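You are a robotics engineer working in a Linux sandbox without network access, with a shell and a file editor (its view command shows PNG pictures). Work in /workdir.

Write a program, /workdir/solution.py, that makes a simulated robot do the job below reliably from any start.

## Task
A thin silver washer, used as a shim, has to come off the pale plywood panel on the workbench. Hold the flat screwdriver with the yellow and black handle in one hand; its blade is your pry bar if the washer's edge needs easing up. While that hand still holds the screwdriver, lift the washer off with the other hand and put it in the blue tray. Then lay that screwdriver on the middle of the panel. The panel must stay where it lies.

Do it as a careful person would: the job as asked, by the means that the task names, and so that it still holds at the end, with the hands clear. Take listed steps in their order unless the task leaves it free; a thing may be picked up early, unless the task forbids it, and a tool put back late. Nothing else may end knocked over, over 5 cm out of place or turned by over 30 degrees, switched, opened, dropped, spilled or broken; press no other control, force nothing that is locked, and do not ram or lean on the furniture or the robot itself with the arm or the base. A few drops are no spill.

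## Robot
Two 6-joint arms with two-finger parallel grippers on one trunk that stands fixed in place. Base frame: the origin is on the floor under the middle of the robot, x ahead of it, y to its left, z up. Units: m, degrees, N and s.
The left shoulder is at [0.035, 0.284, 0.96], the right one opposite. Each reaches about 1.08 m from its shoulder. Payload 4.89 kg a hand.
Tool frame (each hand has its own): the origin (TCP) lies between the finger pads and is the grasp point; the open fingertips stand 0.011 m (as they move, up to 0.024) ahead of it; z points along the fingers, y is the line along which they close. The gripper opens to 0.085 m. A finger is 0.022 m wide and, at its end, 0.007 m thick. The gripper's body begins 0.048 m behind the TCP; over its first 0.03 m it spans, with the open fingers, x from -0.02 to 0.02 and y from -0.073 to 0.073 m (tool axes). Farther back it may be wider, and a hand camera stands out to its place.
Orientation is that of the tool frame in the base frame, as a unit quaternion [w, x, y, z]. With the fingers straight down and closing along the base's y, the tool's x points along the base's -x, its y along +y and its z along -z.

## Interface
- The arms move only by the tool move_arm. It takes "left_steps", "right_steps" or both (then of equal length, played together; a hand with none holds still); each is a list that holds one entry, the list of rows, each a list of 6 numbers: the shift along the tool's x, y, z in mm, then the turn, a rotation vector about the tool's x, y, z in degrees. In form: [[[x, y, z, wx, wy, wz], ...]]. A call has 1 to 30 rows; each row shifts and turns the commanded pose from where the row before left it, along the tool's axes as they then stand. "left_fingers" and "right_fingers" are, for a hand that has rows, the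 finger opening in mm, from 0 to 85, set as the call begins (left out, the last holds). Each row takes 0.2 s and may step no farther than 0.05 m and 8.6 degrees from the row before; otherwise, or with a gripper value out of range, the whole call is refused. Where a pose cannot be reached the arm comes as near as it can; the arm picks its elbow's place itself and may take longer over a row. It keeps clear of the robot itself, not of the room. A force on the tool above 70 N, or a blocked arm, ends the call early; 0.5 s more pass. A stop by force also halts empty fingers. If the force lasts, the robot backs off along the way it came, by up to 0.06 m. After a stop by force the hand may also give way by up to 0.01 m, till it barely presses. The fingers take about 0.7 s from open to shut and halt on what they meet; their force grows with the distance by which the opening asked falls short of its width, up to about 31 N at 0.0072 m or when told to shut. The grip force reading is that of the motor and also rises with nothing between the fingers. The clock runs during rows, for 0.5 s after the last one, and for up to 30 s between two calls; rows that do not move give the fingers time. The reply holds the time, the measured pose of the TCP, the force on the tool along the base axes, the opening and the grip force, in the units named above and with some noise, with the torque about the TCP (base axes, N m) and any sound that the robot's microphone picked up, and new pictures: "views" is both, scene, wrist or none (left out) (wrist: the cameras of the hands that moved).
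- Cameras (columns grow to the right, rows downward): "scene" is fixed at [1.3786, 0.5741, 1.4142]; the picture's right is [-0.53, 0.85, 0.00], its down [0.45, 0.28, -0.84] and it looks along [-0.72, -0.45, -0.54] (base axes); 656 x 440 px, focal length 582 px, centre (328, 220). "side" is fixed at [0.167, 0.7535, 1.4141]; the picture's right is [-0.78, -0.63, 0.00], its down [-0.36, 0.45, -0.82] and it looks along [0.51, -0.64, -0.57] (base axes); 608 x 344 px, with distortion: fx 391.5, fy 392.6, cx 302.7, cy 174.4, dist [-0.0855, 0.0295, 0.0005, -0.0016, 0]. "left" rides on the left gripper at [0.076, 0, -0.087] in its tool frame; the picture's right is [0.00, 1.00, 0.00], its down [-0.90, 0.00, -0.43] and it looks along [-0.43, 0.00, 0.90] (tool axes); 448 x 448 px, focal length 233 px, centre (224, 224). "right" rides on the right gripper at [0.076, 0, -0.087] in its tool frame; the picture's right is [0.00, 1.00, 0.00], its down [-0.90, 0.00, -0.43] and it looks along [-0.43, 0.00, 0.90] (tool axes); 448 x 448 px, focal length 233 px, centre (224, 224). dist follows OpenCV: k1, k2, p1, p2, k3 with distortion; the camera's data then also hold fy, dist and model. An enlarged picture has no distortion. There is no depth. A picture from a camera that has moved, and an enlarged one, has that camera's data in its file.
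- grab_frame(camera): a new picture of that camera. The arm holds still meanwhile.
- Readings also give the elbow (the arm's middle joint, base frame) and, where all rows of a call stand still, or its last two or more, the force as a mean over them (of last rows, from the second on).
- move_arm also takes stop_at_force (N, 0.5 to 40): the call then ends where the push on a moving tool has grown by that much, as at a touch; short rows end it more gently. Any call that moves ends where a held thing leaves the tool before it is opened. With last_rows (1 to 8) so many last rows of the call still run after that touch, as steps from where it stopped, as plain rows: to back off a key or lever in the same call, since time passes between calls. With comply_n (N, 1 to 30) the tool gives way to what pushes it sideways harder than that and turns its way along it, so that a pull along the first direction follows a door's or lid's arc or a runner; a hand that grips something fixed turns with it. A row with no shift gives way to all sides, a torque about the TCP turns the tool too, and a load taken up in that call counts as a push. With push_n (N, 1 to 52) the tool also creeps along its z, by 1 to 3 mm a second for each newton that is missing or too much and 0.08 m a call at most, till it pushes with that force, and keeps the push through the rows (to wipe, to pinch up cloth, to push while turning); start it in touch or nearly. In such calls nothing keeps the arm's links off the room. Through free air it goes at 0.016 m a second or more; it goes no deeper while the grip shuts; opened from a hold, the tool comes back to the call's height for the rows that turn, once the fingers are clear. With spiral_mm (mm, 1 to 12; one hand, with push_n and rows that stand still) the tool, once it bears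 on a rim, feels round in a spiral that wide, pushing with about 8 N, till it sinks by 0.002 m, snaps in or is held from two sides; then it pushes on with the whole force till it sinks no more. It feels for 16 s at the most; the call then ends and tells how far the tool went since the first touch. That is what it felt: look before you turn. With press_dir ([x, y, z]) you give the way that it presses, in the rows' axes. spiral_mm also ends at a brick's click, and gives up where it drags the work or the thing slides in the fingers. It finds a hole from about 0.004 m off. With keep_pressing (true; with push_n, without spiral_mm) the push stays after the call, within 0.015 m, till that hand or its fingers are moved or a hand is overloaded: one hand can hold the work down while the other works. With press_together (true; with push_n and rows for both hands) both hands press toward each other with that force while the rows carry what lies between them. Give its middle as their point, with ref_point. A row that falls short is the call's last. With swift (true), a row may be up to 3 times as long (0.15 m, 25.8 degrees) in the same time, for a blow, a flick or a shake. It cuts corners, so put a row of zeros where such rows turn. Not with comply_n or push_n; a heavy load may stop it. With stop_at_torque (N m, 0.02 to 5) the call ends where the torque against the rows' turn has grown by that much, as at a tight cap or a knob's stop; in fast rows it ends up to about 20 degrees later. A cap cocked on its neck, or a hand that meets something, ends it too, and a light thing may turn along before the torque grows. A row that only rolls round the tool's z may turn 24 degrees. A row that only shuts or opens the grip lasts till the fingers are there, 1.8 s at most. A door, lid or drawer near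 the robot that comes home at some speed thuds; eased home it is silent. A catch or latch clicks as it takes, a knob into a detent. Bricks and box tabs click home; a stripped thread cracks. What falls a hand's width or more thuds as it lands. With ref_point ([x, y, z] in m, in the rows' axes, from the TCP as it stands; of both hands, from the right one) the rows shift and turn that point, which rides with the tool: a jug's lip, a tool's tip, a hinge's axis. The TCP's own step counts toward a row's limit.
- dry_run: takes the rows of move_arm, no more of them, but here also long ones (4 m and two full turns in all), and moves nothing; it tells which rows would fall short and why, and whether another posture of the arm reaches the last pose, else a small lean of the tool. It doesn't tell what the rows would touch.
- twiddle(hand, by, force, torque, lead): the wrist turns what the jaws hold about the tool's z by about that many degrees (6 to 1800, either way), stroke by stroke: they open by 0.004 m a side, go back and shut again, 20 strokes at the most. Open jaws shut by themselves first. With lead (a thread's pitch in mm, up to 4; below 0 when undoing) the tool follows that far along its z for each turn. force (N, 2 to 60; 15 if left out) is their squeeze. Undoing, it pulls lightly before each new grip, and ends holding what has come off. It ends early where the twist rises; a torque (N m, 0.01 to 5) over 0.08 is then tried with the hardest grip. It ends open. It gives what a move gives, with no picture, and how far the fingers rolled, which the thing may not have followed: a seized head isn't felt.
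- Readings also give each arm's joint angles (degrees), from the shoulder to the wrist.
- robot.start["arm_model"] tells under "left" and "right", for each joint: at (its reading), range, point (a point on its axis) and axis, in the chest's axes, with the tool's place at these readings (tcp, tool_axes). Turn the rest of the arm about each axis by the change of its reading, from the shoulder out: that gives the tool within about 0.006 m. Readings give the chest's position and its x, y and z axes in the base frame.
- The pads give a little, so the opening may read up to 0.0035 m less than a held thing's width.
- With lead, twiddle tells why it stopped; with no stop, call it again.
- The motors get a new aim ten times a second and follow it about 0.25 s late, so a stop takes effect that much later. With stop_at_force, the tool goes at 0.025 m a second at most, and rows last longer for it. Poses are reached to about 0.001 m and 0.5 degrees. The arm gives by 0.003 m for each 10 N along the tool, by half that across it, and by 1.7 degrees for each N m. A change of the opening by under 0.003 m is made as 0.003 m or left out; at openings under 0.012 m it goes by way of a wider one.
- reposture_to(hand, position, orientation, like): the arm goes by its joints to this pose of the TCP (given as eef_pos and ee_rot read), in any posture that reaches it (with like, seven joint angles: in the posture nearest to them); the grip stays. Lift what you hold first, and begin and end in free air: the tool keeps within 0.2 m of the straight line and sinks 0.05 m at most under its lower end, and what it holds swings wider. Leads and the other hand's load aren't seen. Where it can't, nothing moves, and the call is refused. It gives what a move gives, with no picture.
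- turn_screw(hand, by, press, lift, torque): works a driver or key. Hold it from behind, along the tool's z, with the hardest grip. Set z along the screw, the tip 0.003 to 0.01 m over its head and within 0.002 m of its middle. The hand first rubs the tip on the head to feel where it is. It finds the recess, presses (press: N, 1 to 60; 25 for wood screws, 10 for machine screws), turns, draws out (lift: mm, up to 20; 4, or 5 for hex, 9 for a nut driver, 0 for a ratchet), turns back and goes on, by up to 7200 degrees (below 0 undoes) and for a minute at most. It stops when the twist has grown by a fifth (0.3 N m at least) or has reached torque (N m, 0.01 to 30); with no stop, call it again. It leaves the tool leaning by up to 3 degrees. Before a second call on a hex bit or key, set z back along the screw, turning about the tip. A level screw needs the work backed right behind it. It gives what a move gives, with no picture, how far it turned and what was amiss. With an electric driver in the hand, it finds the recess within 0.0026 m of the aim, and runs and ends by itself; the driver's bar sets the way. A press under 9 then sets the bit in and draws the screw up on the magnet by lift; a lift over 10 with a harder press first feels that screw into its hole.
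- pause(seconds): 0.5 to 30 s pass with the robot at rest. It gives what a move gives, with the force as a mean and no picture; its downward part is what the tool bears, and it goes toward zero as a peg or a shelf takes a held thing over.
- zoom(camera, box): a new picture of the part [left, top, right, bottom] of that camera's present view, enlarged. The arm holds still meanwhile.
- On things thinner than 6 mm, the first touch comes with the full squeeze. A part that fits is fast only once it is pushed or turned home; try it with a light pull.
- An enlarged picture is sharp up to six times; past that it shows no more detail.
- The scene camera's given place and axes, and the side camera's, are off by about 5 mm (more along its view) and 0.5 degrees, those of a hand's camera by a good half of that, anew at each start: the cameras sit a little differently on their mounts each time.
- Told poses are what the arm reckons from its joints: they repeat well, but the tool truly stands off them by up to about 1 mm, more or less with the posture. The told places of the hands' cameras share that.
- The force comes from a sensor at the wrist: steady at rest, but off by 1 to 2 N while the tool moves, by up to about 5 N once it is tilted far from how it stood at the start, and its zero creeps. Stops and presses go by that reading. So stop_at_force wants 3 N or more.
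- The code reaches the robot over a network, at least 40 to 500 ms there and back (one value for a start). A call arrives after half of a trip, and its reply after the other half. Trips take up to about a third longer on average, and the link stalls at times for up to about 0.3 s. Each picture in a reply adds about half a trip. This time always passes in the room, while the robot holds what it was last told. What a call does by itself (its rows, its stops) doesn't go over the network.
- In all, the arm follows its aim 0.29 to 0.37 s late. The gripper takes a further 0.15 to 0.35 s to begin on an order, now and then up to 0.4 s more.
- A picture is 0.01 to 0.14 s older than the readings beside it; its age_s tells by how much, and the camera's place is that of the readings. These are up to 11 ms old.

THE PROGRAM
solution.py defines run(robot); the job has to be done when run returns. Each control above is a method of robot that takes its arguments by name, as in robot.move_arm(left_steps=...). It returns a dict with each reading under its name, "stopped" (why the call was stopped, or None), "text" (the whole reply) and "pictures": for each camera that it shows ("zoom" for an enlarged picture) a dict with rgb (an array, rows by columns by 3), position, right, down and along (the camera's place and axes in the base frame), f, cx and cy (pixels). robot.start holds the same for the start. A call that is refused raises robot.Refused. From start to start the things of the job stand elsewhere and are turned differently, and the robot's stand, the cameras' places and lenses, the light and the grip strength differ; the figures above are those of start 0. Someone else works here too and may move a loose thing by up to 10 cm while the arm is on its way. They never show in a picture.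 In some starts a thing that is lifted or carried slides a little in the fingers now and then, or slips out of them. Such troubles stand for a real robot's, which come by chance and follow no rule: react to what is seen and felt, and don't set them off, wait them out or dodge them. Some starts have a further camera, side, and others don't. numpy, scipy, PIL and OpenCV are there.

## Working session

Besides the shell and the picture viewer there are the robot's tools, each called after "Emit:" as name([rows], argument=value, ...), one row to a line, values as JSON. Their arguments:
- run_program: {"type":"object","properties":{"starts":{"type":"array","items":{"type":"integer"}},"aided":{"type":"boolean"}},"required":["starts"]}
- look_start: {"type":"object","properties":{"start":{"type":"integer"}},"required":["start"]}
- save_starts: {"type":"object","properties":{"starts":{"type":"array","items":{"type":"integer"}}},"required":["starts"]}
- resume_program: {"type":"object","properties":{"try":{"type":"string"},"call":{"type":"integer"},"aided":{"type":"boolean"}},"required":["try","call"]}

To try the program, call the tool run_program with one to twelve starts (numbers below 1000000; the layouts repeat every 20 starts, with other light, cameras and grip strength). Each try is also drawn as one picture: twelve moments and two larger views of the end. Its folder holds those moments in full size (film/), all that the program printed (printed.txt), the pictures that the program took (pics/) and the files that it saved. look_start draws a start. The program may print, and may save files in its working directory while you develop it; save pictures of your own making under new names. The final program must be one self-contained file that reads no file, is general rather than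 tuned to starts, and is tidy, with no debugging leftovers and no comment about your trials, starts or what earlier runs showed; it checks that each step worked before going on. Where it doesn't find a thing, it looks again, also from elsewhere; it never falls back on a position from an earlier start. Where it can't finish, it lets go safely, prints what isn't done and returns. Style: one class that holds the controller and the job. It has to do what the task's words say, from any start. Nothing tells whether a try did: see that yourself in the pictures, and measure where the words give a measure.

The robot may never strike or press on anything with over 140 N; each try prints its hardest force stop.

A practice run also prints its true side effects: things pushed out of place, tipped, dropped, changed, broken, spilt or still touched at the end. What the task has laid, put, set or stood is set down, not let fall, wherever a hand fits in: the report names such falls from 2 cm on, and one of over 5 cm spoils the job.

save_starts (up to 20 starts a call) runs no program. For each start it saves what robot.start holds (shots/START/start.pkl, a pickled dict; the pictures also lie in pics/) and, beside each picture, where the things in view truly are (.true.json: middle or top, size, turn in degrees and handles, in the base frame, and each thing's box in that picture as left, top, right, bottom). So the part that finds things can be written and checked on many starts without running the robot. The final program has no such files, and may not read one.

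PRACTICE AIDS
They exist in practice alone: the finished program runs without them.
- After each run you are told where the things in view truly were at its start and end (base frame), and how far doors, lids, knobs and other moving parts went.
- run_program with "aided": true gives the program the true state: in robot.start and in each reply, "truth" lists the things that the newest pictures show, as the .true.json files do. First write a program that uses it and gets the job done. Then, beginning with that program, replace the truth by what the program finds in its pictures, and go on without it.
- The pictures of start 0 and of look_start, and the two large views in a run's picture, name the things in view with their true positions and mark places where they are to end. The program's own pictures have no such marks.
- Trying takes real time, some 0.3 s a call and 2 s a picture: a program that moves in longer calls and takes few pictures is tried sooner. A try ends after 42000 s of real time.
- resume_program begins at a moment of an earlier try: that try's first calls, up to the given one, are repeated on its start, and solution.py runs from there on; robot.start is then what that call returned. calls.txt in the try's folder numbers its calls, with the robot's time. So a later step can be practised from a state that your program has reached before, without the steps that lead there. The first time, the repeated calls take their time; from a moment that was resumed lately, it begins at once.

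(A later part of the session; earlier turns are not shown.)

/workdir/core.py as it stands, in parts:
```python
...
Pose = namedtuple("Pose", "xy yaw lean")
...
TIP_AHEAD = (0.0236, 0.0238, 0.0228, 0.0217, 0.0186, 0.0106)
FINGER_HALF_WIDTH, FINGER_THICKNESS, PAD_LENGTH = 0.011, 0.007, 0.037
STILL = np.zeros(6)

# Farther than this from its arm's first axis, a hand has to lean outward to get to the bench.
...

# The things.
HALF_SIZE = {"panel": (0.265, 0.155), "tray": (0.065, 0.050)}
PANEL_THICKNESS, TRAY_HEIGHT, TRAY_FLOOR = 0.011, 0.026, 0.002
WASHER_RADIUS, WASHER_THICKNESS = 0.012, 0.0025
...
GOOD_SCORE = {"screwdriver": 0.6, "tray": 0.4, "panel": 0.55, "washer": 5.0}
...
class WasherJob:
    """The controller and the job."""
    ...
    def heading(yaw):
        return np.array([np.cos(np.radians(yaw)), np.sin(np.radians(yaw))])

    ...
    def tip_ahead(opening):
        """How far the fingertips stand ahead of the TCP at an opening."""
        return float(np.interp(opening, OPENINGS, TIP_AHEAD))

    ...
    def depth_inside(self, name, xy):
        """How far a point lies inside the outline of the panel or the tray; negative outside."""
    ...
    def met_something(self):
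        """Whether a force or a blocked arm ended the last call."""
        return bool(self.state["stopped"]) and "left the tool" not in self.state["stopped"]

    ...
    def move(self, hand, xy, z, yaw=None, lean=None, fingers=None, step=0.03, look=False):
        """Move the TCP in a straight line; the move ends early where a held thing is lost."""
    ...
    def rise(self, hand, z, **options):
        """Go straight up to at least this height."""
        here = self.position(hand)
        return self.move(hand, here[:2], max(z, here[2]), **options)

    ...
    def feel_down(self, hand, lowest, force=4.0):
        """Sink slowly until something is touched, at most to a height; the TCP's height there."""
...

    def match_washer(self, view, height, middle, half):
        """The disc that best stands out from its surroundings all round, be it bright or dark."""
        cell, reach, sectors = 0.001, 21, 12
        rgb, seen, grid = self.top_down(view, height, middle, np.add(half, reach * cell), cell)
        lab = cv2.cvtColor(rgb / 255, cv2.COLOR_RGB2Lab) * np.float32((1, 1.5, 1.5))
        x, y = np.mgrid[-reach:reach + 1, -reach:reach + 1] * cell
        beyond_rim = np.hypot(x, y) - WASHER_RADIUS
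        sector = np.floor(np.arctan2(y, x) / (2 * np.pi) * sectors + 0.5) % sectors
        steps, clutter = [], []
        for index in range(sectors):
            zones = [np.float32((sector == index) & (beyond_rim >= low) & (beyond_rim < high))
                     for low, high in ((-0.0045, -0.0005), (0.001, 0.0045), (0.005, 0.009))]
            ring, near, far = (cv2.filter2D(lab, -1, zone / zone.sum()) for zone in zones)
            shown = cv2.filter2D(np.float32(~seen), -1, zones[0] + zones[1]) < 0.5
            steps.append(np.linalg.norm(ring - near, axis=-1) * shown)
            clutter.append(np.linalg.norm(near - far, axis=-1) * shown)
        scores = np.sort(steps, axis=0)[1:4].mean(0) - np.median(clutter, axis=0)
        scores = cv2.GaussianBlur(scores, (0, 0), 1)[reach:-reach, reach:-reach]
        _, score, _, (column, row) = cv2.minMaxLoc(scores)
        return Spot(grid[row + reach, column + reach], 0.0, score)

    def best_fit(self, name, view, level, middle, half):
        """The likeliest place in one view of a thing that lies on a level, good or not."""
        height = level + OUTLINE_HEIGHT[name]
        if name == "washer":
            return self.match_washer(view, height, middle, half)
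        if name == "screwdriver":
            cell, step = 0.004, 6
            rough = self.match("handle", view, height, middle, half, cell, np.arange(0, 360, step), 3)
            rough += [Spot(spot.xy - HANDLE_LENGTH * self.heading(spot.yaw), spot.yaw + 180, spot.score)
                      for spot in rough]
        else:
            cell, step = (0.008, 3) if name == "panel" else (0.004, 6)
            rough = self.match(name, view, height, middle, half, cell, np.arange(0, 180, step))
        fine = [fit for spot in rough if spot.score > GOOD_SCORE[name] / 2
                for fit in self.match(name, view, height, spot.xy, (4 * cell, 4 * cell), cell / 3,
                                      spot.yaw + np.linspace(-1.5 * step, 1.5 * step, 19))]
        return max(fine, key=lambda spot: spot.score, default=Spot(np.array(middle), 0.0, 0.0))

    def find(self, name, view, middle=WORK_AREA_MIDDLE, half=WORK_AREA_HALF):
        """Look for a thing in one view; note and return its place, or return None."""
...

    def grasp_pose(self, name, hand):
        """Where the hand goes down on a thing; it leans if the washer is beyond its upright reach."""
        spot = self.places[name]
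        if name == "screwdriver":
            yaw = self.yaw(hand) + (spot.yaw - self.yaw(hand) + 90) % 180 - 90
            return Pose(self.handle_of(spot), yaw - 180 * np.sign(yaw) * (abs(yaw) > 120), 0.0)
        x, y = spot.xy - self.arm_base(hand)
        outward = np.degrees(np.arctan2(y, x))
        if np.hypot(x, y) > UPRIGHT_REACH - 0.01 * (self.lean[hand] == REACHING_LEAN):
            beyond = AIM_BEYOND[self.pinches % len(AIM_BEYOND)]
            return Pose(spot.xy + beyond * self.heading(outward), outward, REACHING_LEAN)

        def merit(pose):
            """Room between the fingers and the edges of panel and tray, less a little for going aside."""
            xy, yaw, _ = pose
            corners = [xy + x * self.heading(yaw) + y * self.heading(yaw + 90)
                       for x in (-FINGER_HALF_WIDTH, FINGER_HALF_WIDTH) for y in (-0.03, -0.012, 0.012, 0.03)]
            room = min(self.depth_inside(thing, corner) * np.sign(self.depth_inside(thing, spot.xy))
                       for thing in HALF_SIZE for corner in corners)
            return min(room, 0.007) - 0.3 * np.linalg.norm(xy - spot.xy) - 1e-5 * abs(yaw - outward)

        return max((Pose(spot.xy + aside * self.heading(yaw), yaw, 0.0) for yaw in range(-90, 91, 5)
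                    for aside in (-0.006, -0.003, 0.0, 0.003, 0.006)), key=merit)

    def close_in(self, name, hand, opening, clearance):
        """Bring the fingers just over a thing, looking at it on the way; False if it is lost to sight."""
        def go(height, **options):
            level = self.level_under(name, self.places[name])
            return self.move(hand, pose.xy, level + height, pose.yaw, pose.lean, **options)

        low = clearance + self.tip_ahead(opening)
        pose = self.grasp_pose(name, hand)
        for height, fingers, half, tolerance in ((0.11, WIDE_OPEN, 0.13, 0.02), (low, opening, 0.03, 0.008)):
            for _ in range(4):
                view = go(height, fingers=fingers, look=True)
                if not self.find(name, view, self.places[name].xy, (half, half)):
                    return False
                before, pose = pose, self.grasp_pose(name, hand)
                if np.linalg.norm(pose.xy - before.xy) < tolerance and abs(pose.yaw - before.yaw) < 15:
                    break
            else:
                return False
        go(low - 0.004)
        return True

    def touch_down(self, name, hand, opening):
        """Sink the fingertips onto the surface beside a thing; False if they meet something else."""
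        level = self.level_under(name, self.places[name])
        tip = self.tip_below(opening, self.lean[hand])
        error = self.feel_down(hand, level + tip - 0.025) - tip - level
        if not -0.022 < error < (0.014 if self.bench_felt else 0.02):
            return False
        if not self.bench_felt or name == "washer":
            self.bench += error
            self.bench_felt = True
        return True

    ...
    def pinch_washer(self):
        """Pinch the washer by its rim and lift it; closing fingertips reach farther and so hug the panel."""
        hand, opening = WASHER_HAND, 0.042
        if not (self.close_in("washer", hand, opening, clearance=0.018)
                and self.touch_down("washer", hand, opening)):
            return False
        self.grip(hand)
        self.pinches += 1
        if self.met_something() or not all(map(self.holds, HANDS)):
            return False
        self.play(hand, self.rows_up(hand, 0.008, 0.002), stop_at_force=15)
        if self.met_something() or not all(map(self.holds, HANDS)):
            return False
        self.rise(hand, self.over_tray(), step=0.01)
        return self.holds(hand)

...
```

View /workdir/gap_views.png

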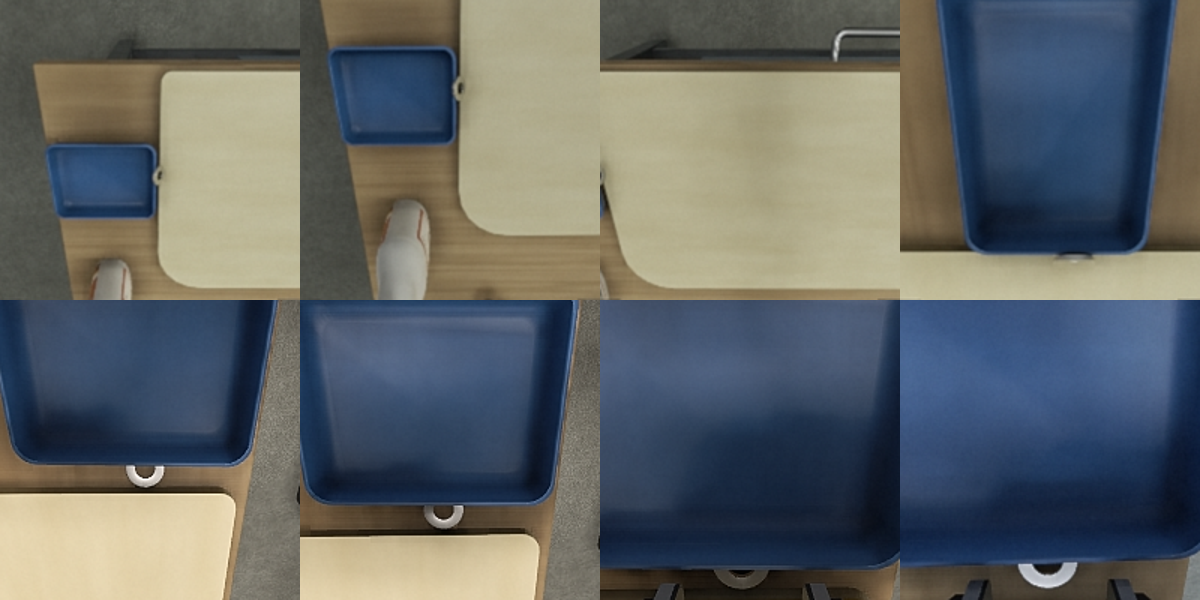

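```bash
cd /workdir && python - <<'EOF'
s = open('core.py').read()
def rep(a, b):
    global s
    assert s.count(a) == 1, (s.count(a), a)
    s = s.replace(a, b)

rep('''FINGER_HALF_WIDTH, FINGER_THICKNESS, PAD_LENGTH = 0.011, 0.007, 0.037
''', '''FINGER_HALF_WIDTH, FINGER_THICKNESS, PAD_LENGTH = 0.011, 0.007, 0.037
CAMERA_OFFSET = 0.076
''')

# a washer that leans on the tray shows as an ellipse
rep('''    def match_washer(self, view, height, middle, half):
        """The disc that best stands out from its surroundings all round, be it bright or dark."""
''', '''    def match_washer(self, view, height, middle, half, tilt=0.0):
        """The disc, tilted about x, that best stands out from its surroundings all round."""
''')
rep('''        beyond_rim = np.hypot(x, y) - WASHER_RADIUS
''', '''        y = y / np.cos(np.radians(tilt))
        beyond_rim = np.hypot(x, y) - WASHER_RADIUS
''')
rep('''            return self.match_washer(view, height, middle, half)
''', '''            flat = self.match_washer(view, height, middle, half)
            if flat.score > GOOD_SCORE[name] or self.depth_inside("tray", middle) < -0.05:
                return flat
            leaning = self.match_washer(view, height, middle, half, tilt=50.0)
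            return leaning if -0.015 < self.depth_inside("tray", leaning.xy) < 0 else flat
''')

rep('''    def grasp_pose(self, name, hand):
''', '''    def finger_room(self, name, pose):
        """How far the open fingers stay from the outline of panel or tray, on the washer's side of it."""
        side = np.sign(self.depth_inside(name, self.places["washer"].xy))
        corners = [pose.xy + x * self.heading(pose.yaw) + y * self.heading(pose.yaw + 90)
                   for x in (-FINGER_HALF_WIDTH, FINGER_HALF_WIDTH) for y in (-0.03, -0.012, 0.012, 0.03)]
        return min(side * self.depth_inside(name, corner) for corner in corners)

    def grasp_pose(self, name, hand):
''')
i = s.index('            """Room between the fingers and the edges of panel and tray, less')
j = s.index('    def close_in(self')
s = s[:i] + '''            """Room for the fingers, above all from the panel's edge, less a little for going aside."""
            panel, tray = (min(self.finger_room(thing, pose), ROOM_WANTED) for thing in ("panel", "tray"))
            return 2 * panel + tray / 2 - 0.3 * np.linalg.norm(pose.xy - spot.xy) - 1e-5 * abs(pose.yaw - outward)

        return max((Pose(spot.xy + aside * self.heading(yaw), yaw, 0.0) for yaw in range(-60, 120, 5)
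                    for aside in np.linspace(-0.006, 0.006, 7)), key=merit)

''' + s[j:]
rep('''# The things.
''', '''# The room that the fingers should have beside the panel's edge and the tray's wall.
ROOM_WANTED = 0.006

# The things.
''')

rep('''    def touch_down(self, name, hand, opening):
''', '''    def close_in_beside_tray(self, hand, opening):
        """The same for a washer by the tray's wall, which is seen from straight above only.

        Where the gap to the panel is too narrow, the fingers come down over the panel
        and ease the tray away.
        """
        xy, tip = self.places["washer"].xy, self.tip_ahead(opening)
        self.rise(hand, self.bench + 0.11)
        view = self.move(hand, xy + (0.0, CAMERA_OFFSET), self.bench + 0.11, 90.0, 0.0, opening, look=True)
        if not self.find("washer", view, xy, (0.04, 0.04)):
            return False
        pose = self.grasp_pose("washer", hand)
        outside = self.depth_inside("tray", self.places["washer"].xy) < 0
        detour = outside * max(0.0, ROOM_WANTED - self.finger_room("tray", pose)) * self.heading(pose.yaw)
        detour *= np.sign(detour @ (pose.xy - self.places["tray"].xy))
        self.move(hand, pose.xy + detour, self.bench + TRAY_HEIGHT + 0.012 + tip, pose.yaw)
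        height = self.feel_down(hand, self.bench + PANEL_THICKNESS + 0.004 + tip)
        if not self.met_something():
            self.move(hand, pose.xy, height, step=0.003)
        return True

    def touch_down(self, name, hand, opening):
''')
rep('''        if not self.bench_felt or name == "washer":
''', '''        if not self.bench_felt or (name == "washer" and abs(error) < 0.005):
''')
rep('''        if not (self.close_in("washer", hand, opening, clearance=0.018)
                and self.touch_down("washer", hand, opening)):
            return False
''', '''        if self.depth_inside("tray", self.places["washer"].xy) > -0.04:
            in_sight = self.close_in_beside_tray(hand, opening)
        else:
            in_sight = self.close_in("washer", hand, opening, clearance=0.018)
        if not (in_sight and self.touch_down("washer", hand, opening)):
            return False
''')
open('core.py', 'w').write(s)
EOF
awk 'length > 112 {print FILENAME": "FNR}' core.py
cat > an8.py <<'EOF'
import glob, json, re, numpy as np
from PIL import Image
import core
J = core.WasherJob.__new__(core.WasherJob)
def load(f):
    v = {k: (np.array(x) if isinstance(x, list) else x) for k, x in json.load(open(f[:-4] + '.json')).items()}
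    v['rgb'] = np.array(Image.open(f).convert('RGB')); v['free'] = np.full(v['rgb'].shape[:2], 255, np.uint8); v['free'][250:] = 0
    return v
fp = []
for d in sorted(glob.glob('runs/02[34]_*')) + ['runs/025_start1000']:
    J.bench = 0.75; J.places = {}
    for f in sorted(glob.glob(d + '/pics/*right.png'))[1:]:
        v = load(f); p = v['position']
        if not (0.93 < p[2] < 0.97 and p[1] < -0.25): continue
        t = J.best_fit('tray', v, 0.75, p[:2] + (0.08, -0.03), (0.12, 0.12))
        if t.score < 0.4: continue
        J.places['tray'] = t
        s = J.match_washer(v, 0.751, t.xy + (0, 0.06), (0.08, 0.02), tilt=50.0)
        r = J.match_washer(v, 0.751, t.xy + (0, 0.06), (0.08, 0.02))
        dep = J.depth_inside('tray', s.xy)
        if '025' in d[:9]: print(f[-13:], s.xy.round(3), round(s.score, 1), round(dep, 3), 'round', round(r.score, 1))
        else: fp.append((round(s.score, 1), round(dep * 1000), round(r.score, 1), d[-4:]))
print(sorted(fp)[::-1][:12], len(fp))
EOF
python an8.py
```

```text
core.py: 517
033_right.png [ 0.694 -0.337] 2.3 0.0 round 2.1
034_right.png [ 0.793 -0.333] 3.3 -0.011 round 2.4
049_right.png [ 0.732 -0.335] 9.0 -0.002 round 3.4
056_right.png [ 0.793 -0.332] 2.0 -0.011 round 1.9
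058_right.png [ 0.668 -0.332] 2.6 -0.013 round 2.0
064_right.png [ 0.793 -0.332] 1.8 -0.011 round 2.1
066_right.png [ 0.795 -0.332] 2.9 -0.013 round 1.9
071_right.png [ 0.793 -0.331] 2.1 -0.012 round 2.7
073_right.png [ 0.794 -0.332] 2.2 -0.012 round 1.6
078_right.png [ 0.795 -0.332] 2.6 -0.013 round 2.0
080_right.png [ 0.794 -0.331] 2.5 -0.012 round 1.6
085_right.png [ 0.792 -0.332] 1.7 -0.011 round 2.1
087_right.png [ 0.792 -0.331] 2.4 -0.011 round 2.0
092_right.png [ 0.668 -0.333] 2.0 -0.014 round 2.5
[(5.0, 10, 2.5, '1014'), (4.8, 10, 2.6, '1014'), (4.4, 10, 3.4, '1014'), (4.2, 11, 2.8, '1014'), (4.0, 1, 1.7, '1015'), (3.8, 12, 2.9, '1014'), (3.5, 2, 2.8, '1003'), (3.3, 0, 2.3, '1015'), (3.1, 5, 2.3, '1015'), (3.1, -1, 3.2, '1010'), (2.7, -4, 2.1, '1015'), (2.5, -4, 2.8, '1017')] 36
```

```bash
cd /workdir && ls && md5sum solution.py final_v1.py core.py && wc -l core.py && sed -n 1,330p core.py
```

```text
__pycache__
an5.py
an6.py
an7.py
an8.py
brief.py
core.py
core_v1.py
core_v2.py
core_v3.py
core_v4.py
exp1.py
exp2.py
exp3.py
exp4.py
exp5.py
exp6.py
exp7.py
exp8.py
final_v1.py
gap_views.png
hooks.py
lib.py
lift_tpl.py
mont.py
o1
o2
pics
runs
seq.py
setup_far.py
shots
solution.py
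start0
t1.py
t2.py
t3.py
tailx.py
tl.py
v
36112876402c0190f2f428d5d8508175  solution.py
36112876402c0190f2f428d5d8508175  final_v1.py
6e9347aae33bf5eb1cb6bbb5f88e6084  core.py
785 core.py
"""Move a washer from a plywood panel into a blue tray, then lay a screwdriver on the panel.

The left hand holds the screwdriver while the right hand pinches the washer by its rim.
Things are found in top-down views made from the pictures; heights are settled by touch.
Lengths are in metres and angles in degrees. A hand at yaw 0 closes along the base's y.
"""
from collections import namedtuple

import cv2
import numpy as np
from scipy.spatial.transform import Rotation

Spot = namedtuple("Spot", "xy yaw score")
Pose = namedtuple("Pose", "xy yaw lean")

DRIVER_HAND, WASHER_HAND = HANDS = ("left", "right")
ATTEMPTS = 20

# The gripper.
FINGERS_DOWN = Rotation.from_quat([0, 1, 0, 0])
WIDE_OPEN = 0.085
OPENINGS = (0.0, 0.024, 0.036, 0.045, 0.060, WIDE_OPEN)
TIP_AHEAD = (0.0236, 0.0238, 0.0228, 0.0217, 0.0186, 0.0106)
FINGER_HALF_WIDTH, FINGER_THICKNESS, PAD_LENGTH = 0.011, 0.007, 0.037
CAMERA_OFFSET = 0.076
STILL = np.zeros(6)

# Farther than this from its arm's first axis, a hand has to lean outward to get to the bench.
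# At this lean, the lowest edge of the fingertips lies straight under the TCP. That edge must not
# fall short of the washer's middle, so each new pinch aims a different distance beyond it.
UPRIGHT_REACH, REACHING_LEAN = 0.905, 24.0
AIM_BEYOND = (0.0015, 0.003, 0.0, 0.002, 0.0045, -0.001)

# The opening asked for in a grip, and what it reads while the thing is held.
# The washer gets less than the full squeeze, which could tip it out from between the pads.
GRIP_OPENING = {DRIVER_HAND: 0.0, WASHER_HAND: 0.021}
HELD_OPENING = {DRIVER_HAND: (0.021, 0.040), WASHER_HAND: (0.0222, 0.027)}

# The room that the fingers should have beside the panel's edge and the tray's wall.
ROOM_WANTED = 0.006

# The things.
HALF_SIZE = {"panel": (0.265, 0.155), "tray": (0.065, 0.050)}
PANEL_THICKNESS, TRAY_HEIGHT, TRAY_FLOOR = 0.011, 0.026, 0.002
WASHER_RADIUS, WASHER_THICKNESS = 0.012, 0.0025
HANDLE_LENGTH, HANDLE_BEHIND_MIDDLE = 0.107, 0.060

# How they look from above, as patches along their length: (cue, weight, from, to, half width).
# With a sixth number only a rim of that width counts.
HANDLE_SHAPE = (
    ("yellow", 0.2, -0.105, -0.092, 0.012),
    ("dark", 0.3, -0.087, -0.026, 0.013),
    ("yellow", 0.2, -0.021, -0.002, 0.011),
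    ("foreign", -0.3, -0.122, 0.014, 0.031, 0.009),
)
SHAPES = {
    "handle": HANDLE_SHAPE,
    "screwdriver": HANDLE_SHAPE + (
        ("thin", 0.3, 0.008, 0.100, 0.0025),
        ("thin", -0.2, 0.008, 0.115, 0.016, 0.007),
        ("yellow", -0.4, 0.012, 0.100, 0.012),
    ),
    "tray": (
        ("blue", 0.5, -0.063, 0.063, 0.048, 0.015),
        ("blue", -0.5, -0.080, 0.080, 0.065, 0.013),
    ),
    "panel": (
        ("pale", 0.5, -0.263, 0.263, 0.153, 0.014),
        ("pale", -0.5, -0.281, 0.281, 0.171, 0.014),
    ),
}
OUTLINE_HEIGHT = {"screwdriver": 0.024, "tray": TRAY_HEIGHT, "panel": PANEL_THICKNESS,
                  "washer": WASHER_THICKNESS / 2}
GOOD_SCORE = {"screwdriver": 0.6, "tray": 0.4, "panel": 0.55, "washer": 5.0}

# The space in front of the robot that is searched.
WORK_AREA_MIDDLE, WORK_AREA_HALF = (0.72, 0.10), (0.33, 0.80)


class WasherJob:
    """The controller and the job."""

    def __init__(self, robot):
        self.robot = robot
        self.state = robot.start
        self.fixed_cameras = [camera for camera in robot.start["pictures"] if camera not in HANDS]
        self.mount_error = {hand: np.zeros(3) for hand in HANDS}
        self.mount_quality = {hand: 0.0 for hand in HANDS}
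        self.gripping = {hand: False for hand in HANDS}
        self.lean = {hand: 0.0 for hand in HANDS}
        self.bench = None
        self.bench_felt = False
        self.places = {}
        self.blade_yaw_in_hand = 0.0
        self.pinches = 0

    # ------------------------------------------------------------------ geometry

    @staticmethod
    def heading(yaw):
        return np.array([np.cos(np.radians(yaw)), np.sin(np.radians(yaw))])

    @staticmethod
    def about_z(yaw):
        return Rotation.from_euler("z", yaw, degrees=True)

    @staticmethod
    def tip_ahead(opening):
        """How far the fingertips stand ahead of the TCP at an opening."""
        return float(np.interp(opening, OPENINGS, TIP_AHEAD))

    def tip_below(self, opening, lean):
        """How far the lowest edge of the fingertips lies below the TCP."""
        return self.heading(lean) @ (self.tip_ahead(opening), FINGER_HALF_WIDTH)

    def depth_inside(self, name, xy):
        """How far a point lies inside the outline of the panel or the tray; negative outside."""
        if name not in self.places:
            return -1.0
        spot, half = self.places[name], HALF_SIZE[name]
        offset = np.asarray(xy) - spot.xy
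        return min(half[0] - abs(offset @ self.heading(spot.yaw)),
                   half[1] - abs(offset @ self.heading(spot.yaw + 90)))

    def level(self, xy):
        """Height of the surface under a point: the panel, the tray's floor or wall, or the bench."""
        if self.depth_inside("panel", xy) > 0:
            return self.bench + PANEL_THICKNESS
        depth = self.depth_inside("tray", xy)
        if depth > 0:
            return self.bench + (TRAY_FLOOR if depth > 0.005 else TRAY_HEIGHT)
        return self.bench

    # ------------------------------------------------------------------ arms

    def arm_base(self, hand):
        """Where the arm's first axis stands, seen from above."""
        start = self.robot.start
        point = np.array(start["arm_model"][hand]["point"][0])
        return (start["chest position"] + point @ np.array(start["chest axes"]))[:2]

    def position(self, hand):
        return np.array(self.state[f"{hand}_eef_pos"])

    def rotation(self, hand):
        w, x, y, z = self.state[f"{hand}_ee_rot"]
        return Rotation.from_quat([x, y, z, w])

    def yaw(self, hand):
        x, y, _ = self.rotation(hand).apply([0, 1, 0])
        return np.degrees(np.arctan2(-x, y))

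    def opening(self, hand):
        return self.state[f"{hand}_grip_width"]

    def holds(self, hand):
        """Whether the gripping fingers stand at the width of that hand's thing."""
        low, high = HELD_OPENING[hand]
        return self.gripping[hand] and low < self.opening(hand) < high

    def met_something(self):
        """Whether a force or a blocked arm ended the last call."""
        return bool(self.state["stopped"]) and "left the tool" not in self.state["stopped"]

    def play(self, hand, rows, fingers=None, **options):
        """One call of the arm; after a stop, gripping fingers get time to settle before they are read."""
        options[f"{hand}_steps"] = [[[float(value) for value in row] for row in rows]]
        if fingers is not None:
            options[f"{hand}_fingers"] = 1000 * fingers
            self.gripping[hand] = False
        self.state = self.robot.move_arm(**options)
        if self.state["stopped"] and self.gripping[hand]:
            reading = f"{hand}_grip_width"
            self.state[reading] = self.robot.pause(seconds=0.5)[reading]

    def rows_up(self, hand, height, step):
        """Rows that shift the hand straight up, or down for a negative height."""
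        count = int(np.ceil(abs(height) / step))
        return [[*self.rotation(hand).inv().apply([0, 0, 1000 * height / count]), 0, 0, 0]] * count

    def rows_to(self, hand, point, yaw, lean, step):
        """Rows of a straight move; the hand turns by way of yaw 0, well inside the wrist's range."""
        start, turn, start_yaw = self.position(hand), self.rotation(hand), self.yaw(hand)
        start_lean = self.about_z(-start_yaw) * turn
        end_lean = Rotation.from_euler("y", -lean, degrees=True) * FINGERS_DOWN
        leaning = (start_lean.inv() * end_lean).as_rotvec()
        angle = np.hypot(yaw - start_yaw, np.degrees(np.linalg.norm(leaning)))
        count = int(np.ceil(max(np.linalg.norm(point - start) / step, angle / 7, 1)))
        rows = []
        for share in np.arange(1, count + 1) / count:
            goal = (self.about_z(start_yaw + share * (yaw - start_yaw)) * start_lean
                    * Rotation.from_rotvec(share * leaning))
            rows.append([*turn.inv().apply((point - start) / count * 1000),
                         *(turn.inv() * goal).as_rotvec(degrees=True)])
            turn = goal
        return rows

    def move(self, hand, xy, z, yaw=None, lean=None, fingers=None, step=0.03, look=False):
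        """Move the TCP in a straight line; the move ends early where a held thing is lost."""
        point = np.array([*xy, z])
        yaw = self.yaw(hand) if yaw is None else yaw
        self.lean[hand] = self.lean[hand] if lean is None else lean
        loaded = self.holds(hand) and fingers is None
        for _ in range(8):
            rows = self.rows_to(hand, point, yaw, self.lean[hand], step)
            last = len(rows) <= 28
            if last and (look or fingers is not None):
                rows += [STILL] * 2
            self.play(hand, rows[:30], fingers, views="wrist" if look and last else "none")
            if loaded and not self.holds(hand):
                return None
            if last and np.linalg.norm(self.position(hand) - point) < 0.004:
                return self.view(hand, self.state["pictures"][hand]) if look else None
            if self.met_something():
                break
        raise RuntimeError(f"the {hand} hand did not get to {point.round(3)}: {self.state['stopped']}")

    def rise(self, hand, z, **options):
        """Go straight up to at least this height."""
        here = self.position(hand)
        return self.move(hand, here[:2], max(z, here[2]), **options)

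    def set_fingers(self, hand, opening):
        self.play(hand, [STILL] * 5, opening)

    def grip(self, hand):
        self.set_fingers(hand, GRIP_OPENING[hand])
        self.gripping[hand] = True

    def feel_down(self, hand, lowest, force=4.0):
        """Sink slowly until something is touched, at most to a height; the TCP's height there."""
        loaded = self.holds(hand)
        for _ in range(6):
            drop = self.position(hand)[2] - lowest
            if drop < 0.0015 or self.holds(hand) != loaded:
                break
            self.play(hand, self.rows_up(hand, -drop, 0.002)[:30], stop_at_force=force)
            if self.met_something():
                break
        return self.position(hand)[2]

    # ------------------------------------------------------------------ cameras

    @staticmethod
    def project(view, points):
        """Picture columns and rows of base-frame points; points out of sight land outside."""
        offset = points - view["position"]
        depth = np.maximum(offset @ view["along"], 1e-3)
        a = np.clip(offset @ view["right"] / depth, -1.5, 1.5)
        b = np.clip(offset @ view["down"] / depth, -1.5, 1.5)
        if view.get("dist") is not None:
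            k1, k2, p1, p2, k3 = view["dist"]
            r = a * a + b * b
            gain = 1 + r * (k1 + r * (k2 + r * k3))
            a, b = (a * gain + 2 * p1 * a * b + p2 * (r + 2 * a * a),
                    b * gain + 2 * p2 * a * b + p1 * (r + 2 * b * b))
        return (view["cx"] - 0.5 + view["f"] * a,
                view["cy"] - 0.5 + view.get("fy", view["f"]) * b)

    def calibrate(self, hand, picture):
        """Find how far a hand camera sits off its told place, from the outline of the fingertips."""
        inner, tip = self.opening(hand) / 2, self.tip_ahead(self.opening(hand))
        x, outer = FINGER_HALF_WIDTH, inner + FINGER_THICKNESS
        outline = np.array([(x, outer, tip - 0.008), (x, outer, tip), (x, inner, tip),
                            (-x, inner, tip), (-x, inner, tip - 0.015)])
        shares = np.linspace(0.15, 0.85, 6)[:, None]
        tcp, turn = self.position(hand), self.rotation(hand)
        points, normals = [], []
        for side in (1, -1):
            corners = tcp + turn.apply(outline * (1, side, 1))
            for start, end in zip(corners, corners[1:]):
                du, dv = np.diff(self.project(picture, np.array([start, end])))[:, 0]
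                points.append(start + shares * (end - start))
                normals += [side * np.array([-dv, du]) / np.hypot(du, dv)] * len(shares)
        points, normals = np.vstack(points), 1.5 * np.array(normals)
        across, deep = np.arange(-20, 21) * 0.0005, np.arange(-8, 9) * 0.00125
        errors = np.stack(np.meshgrid(across, across, deep), -1).reshape(-1, 3)
        errors = errors @ np.array([picture["right"], picture["down"], picture["along"]])
        u, v = self.project(picture, points - errors[:, None])
        red = np.log(picture["rgb"][..., 0].astype(np.float32) + 20)
        outside, inside = (cv2.remap(red, np.float32(u + sign * normals[:, 0]),
                                     np.float32(v + sign * normals[:, 1]), cv2.INTER_LINEAR)
                           for sign in (1, -1))
        scores = np.tanh((outside - inside) / 0.6).mean(1)
        if scores.max() > max(0.5, self.mount_quality[hand]):
            self.mount_quality[hand] = scores.max()
            self.mount_error[hand] = turn.inv().apply(errors[scores.argmax()])

    def view(self, camera, picture):
        """A picture with its camera's place corrected and the hand's own parts masked out."""
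        view = dict(picture, free=np.full(picture["rgb"].shape[:2], 255, np.uint8))
        if camera not in HANDS:
            return view
        if self.opening(camera) > WIDE_OPEN - 0.003:
            self.calibrate(camera, picture)
        tcp, turn = self.position(camera), self.rotation(camera)
        view["position"] = picture["position"] + turn.apply(self.mount_error[camera])
        inner, tip = self.opening(camera) / 2, self.tip_ahead(self.opening(camera))
        root = tip - PAD_LENGTH
        parts = (
            (0.012, ((inner - 0.001, tip + 0.001), (inner + 0.009, tip + 0.001),
                     (inner + 0.016, tip - 0.02), (inner + 0.018, root), (inner - 0.001, root))),
            (0.020, ((inner, root), (inner + 0.025, root), (0.070, -0.060), (0.070, -0.075),
                     (0.005, -0.075))),
            (0.020, ((0.0, -0.055), (0.040, -0.055), (0.040, -0.075), (0.0, -0.075))),
        )
        for half_width, profile in parts:
            for side in (1, -1):
                corners = [(x, side * y, z) for x in (-half_width, half_width) for y, z in profile]
                pixels = np.column_stack(self.project(view, tcp + turn.apply(corners)))
                cv2.fillConvexPoly(view["free"], cv2.convexHull(np.int32(pixels.round())), 0)
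        return view

    def look(self, camera):
        self.state = {**self.state, **self.robot.grab_frame(camera=camera)}
        return self.view(camera, self.state["pictures"][camera])

    def top_down(self, view, height, middle, half, cell):
        """The picture laid on a level plane: its colours, where it shows, and each cell's x and y."""
        xs, ys = (middle[i] + cell * np.arange(-round(half[i] / cell), round(half[i] / cell) + 1)
                  for i in (0, 1))
        grid = np.dstack([*np.meshgrid(xs, ys, indexing="ij"), np.full((len(xs), len(ys)), height)])
        u, v = (np.float32(pixels) for pixels in self.project(view, grid))
        rgb = cv2.remap(np.float32(view["rgb"]), u, v, cv2.INTER_LINEAR, borderMode=cv2.BORDER_REPLICATE)
        return rgb, cv2.remap(view["free"], u, v, cv2.INTER_NEAREST) > 0, grid[..., :2]

    # ------------------------------------------------------------------ finding things

    @staticmethod
    def local_mean(values, seen, sigma):
```

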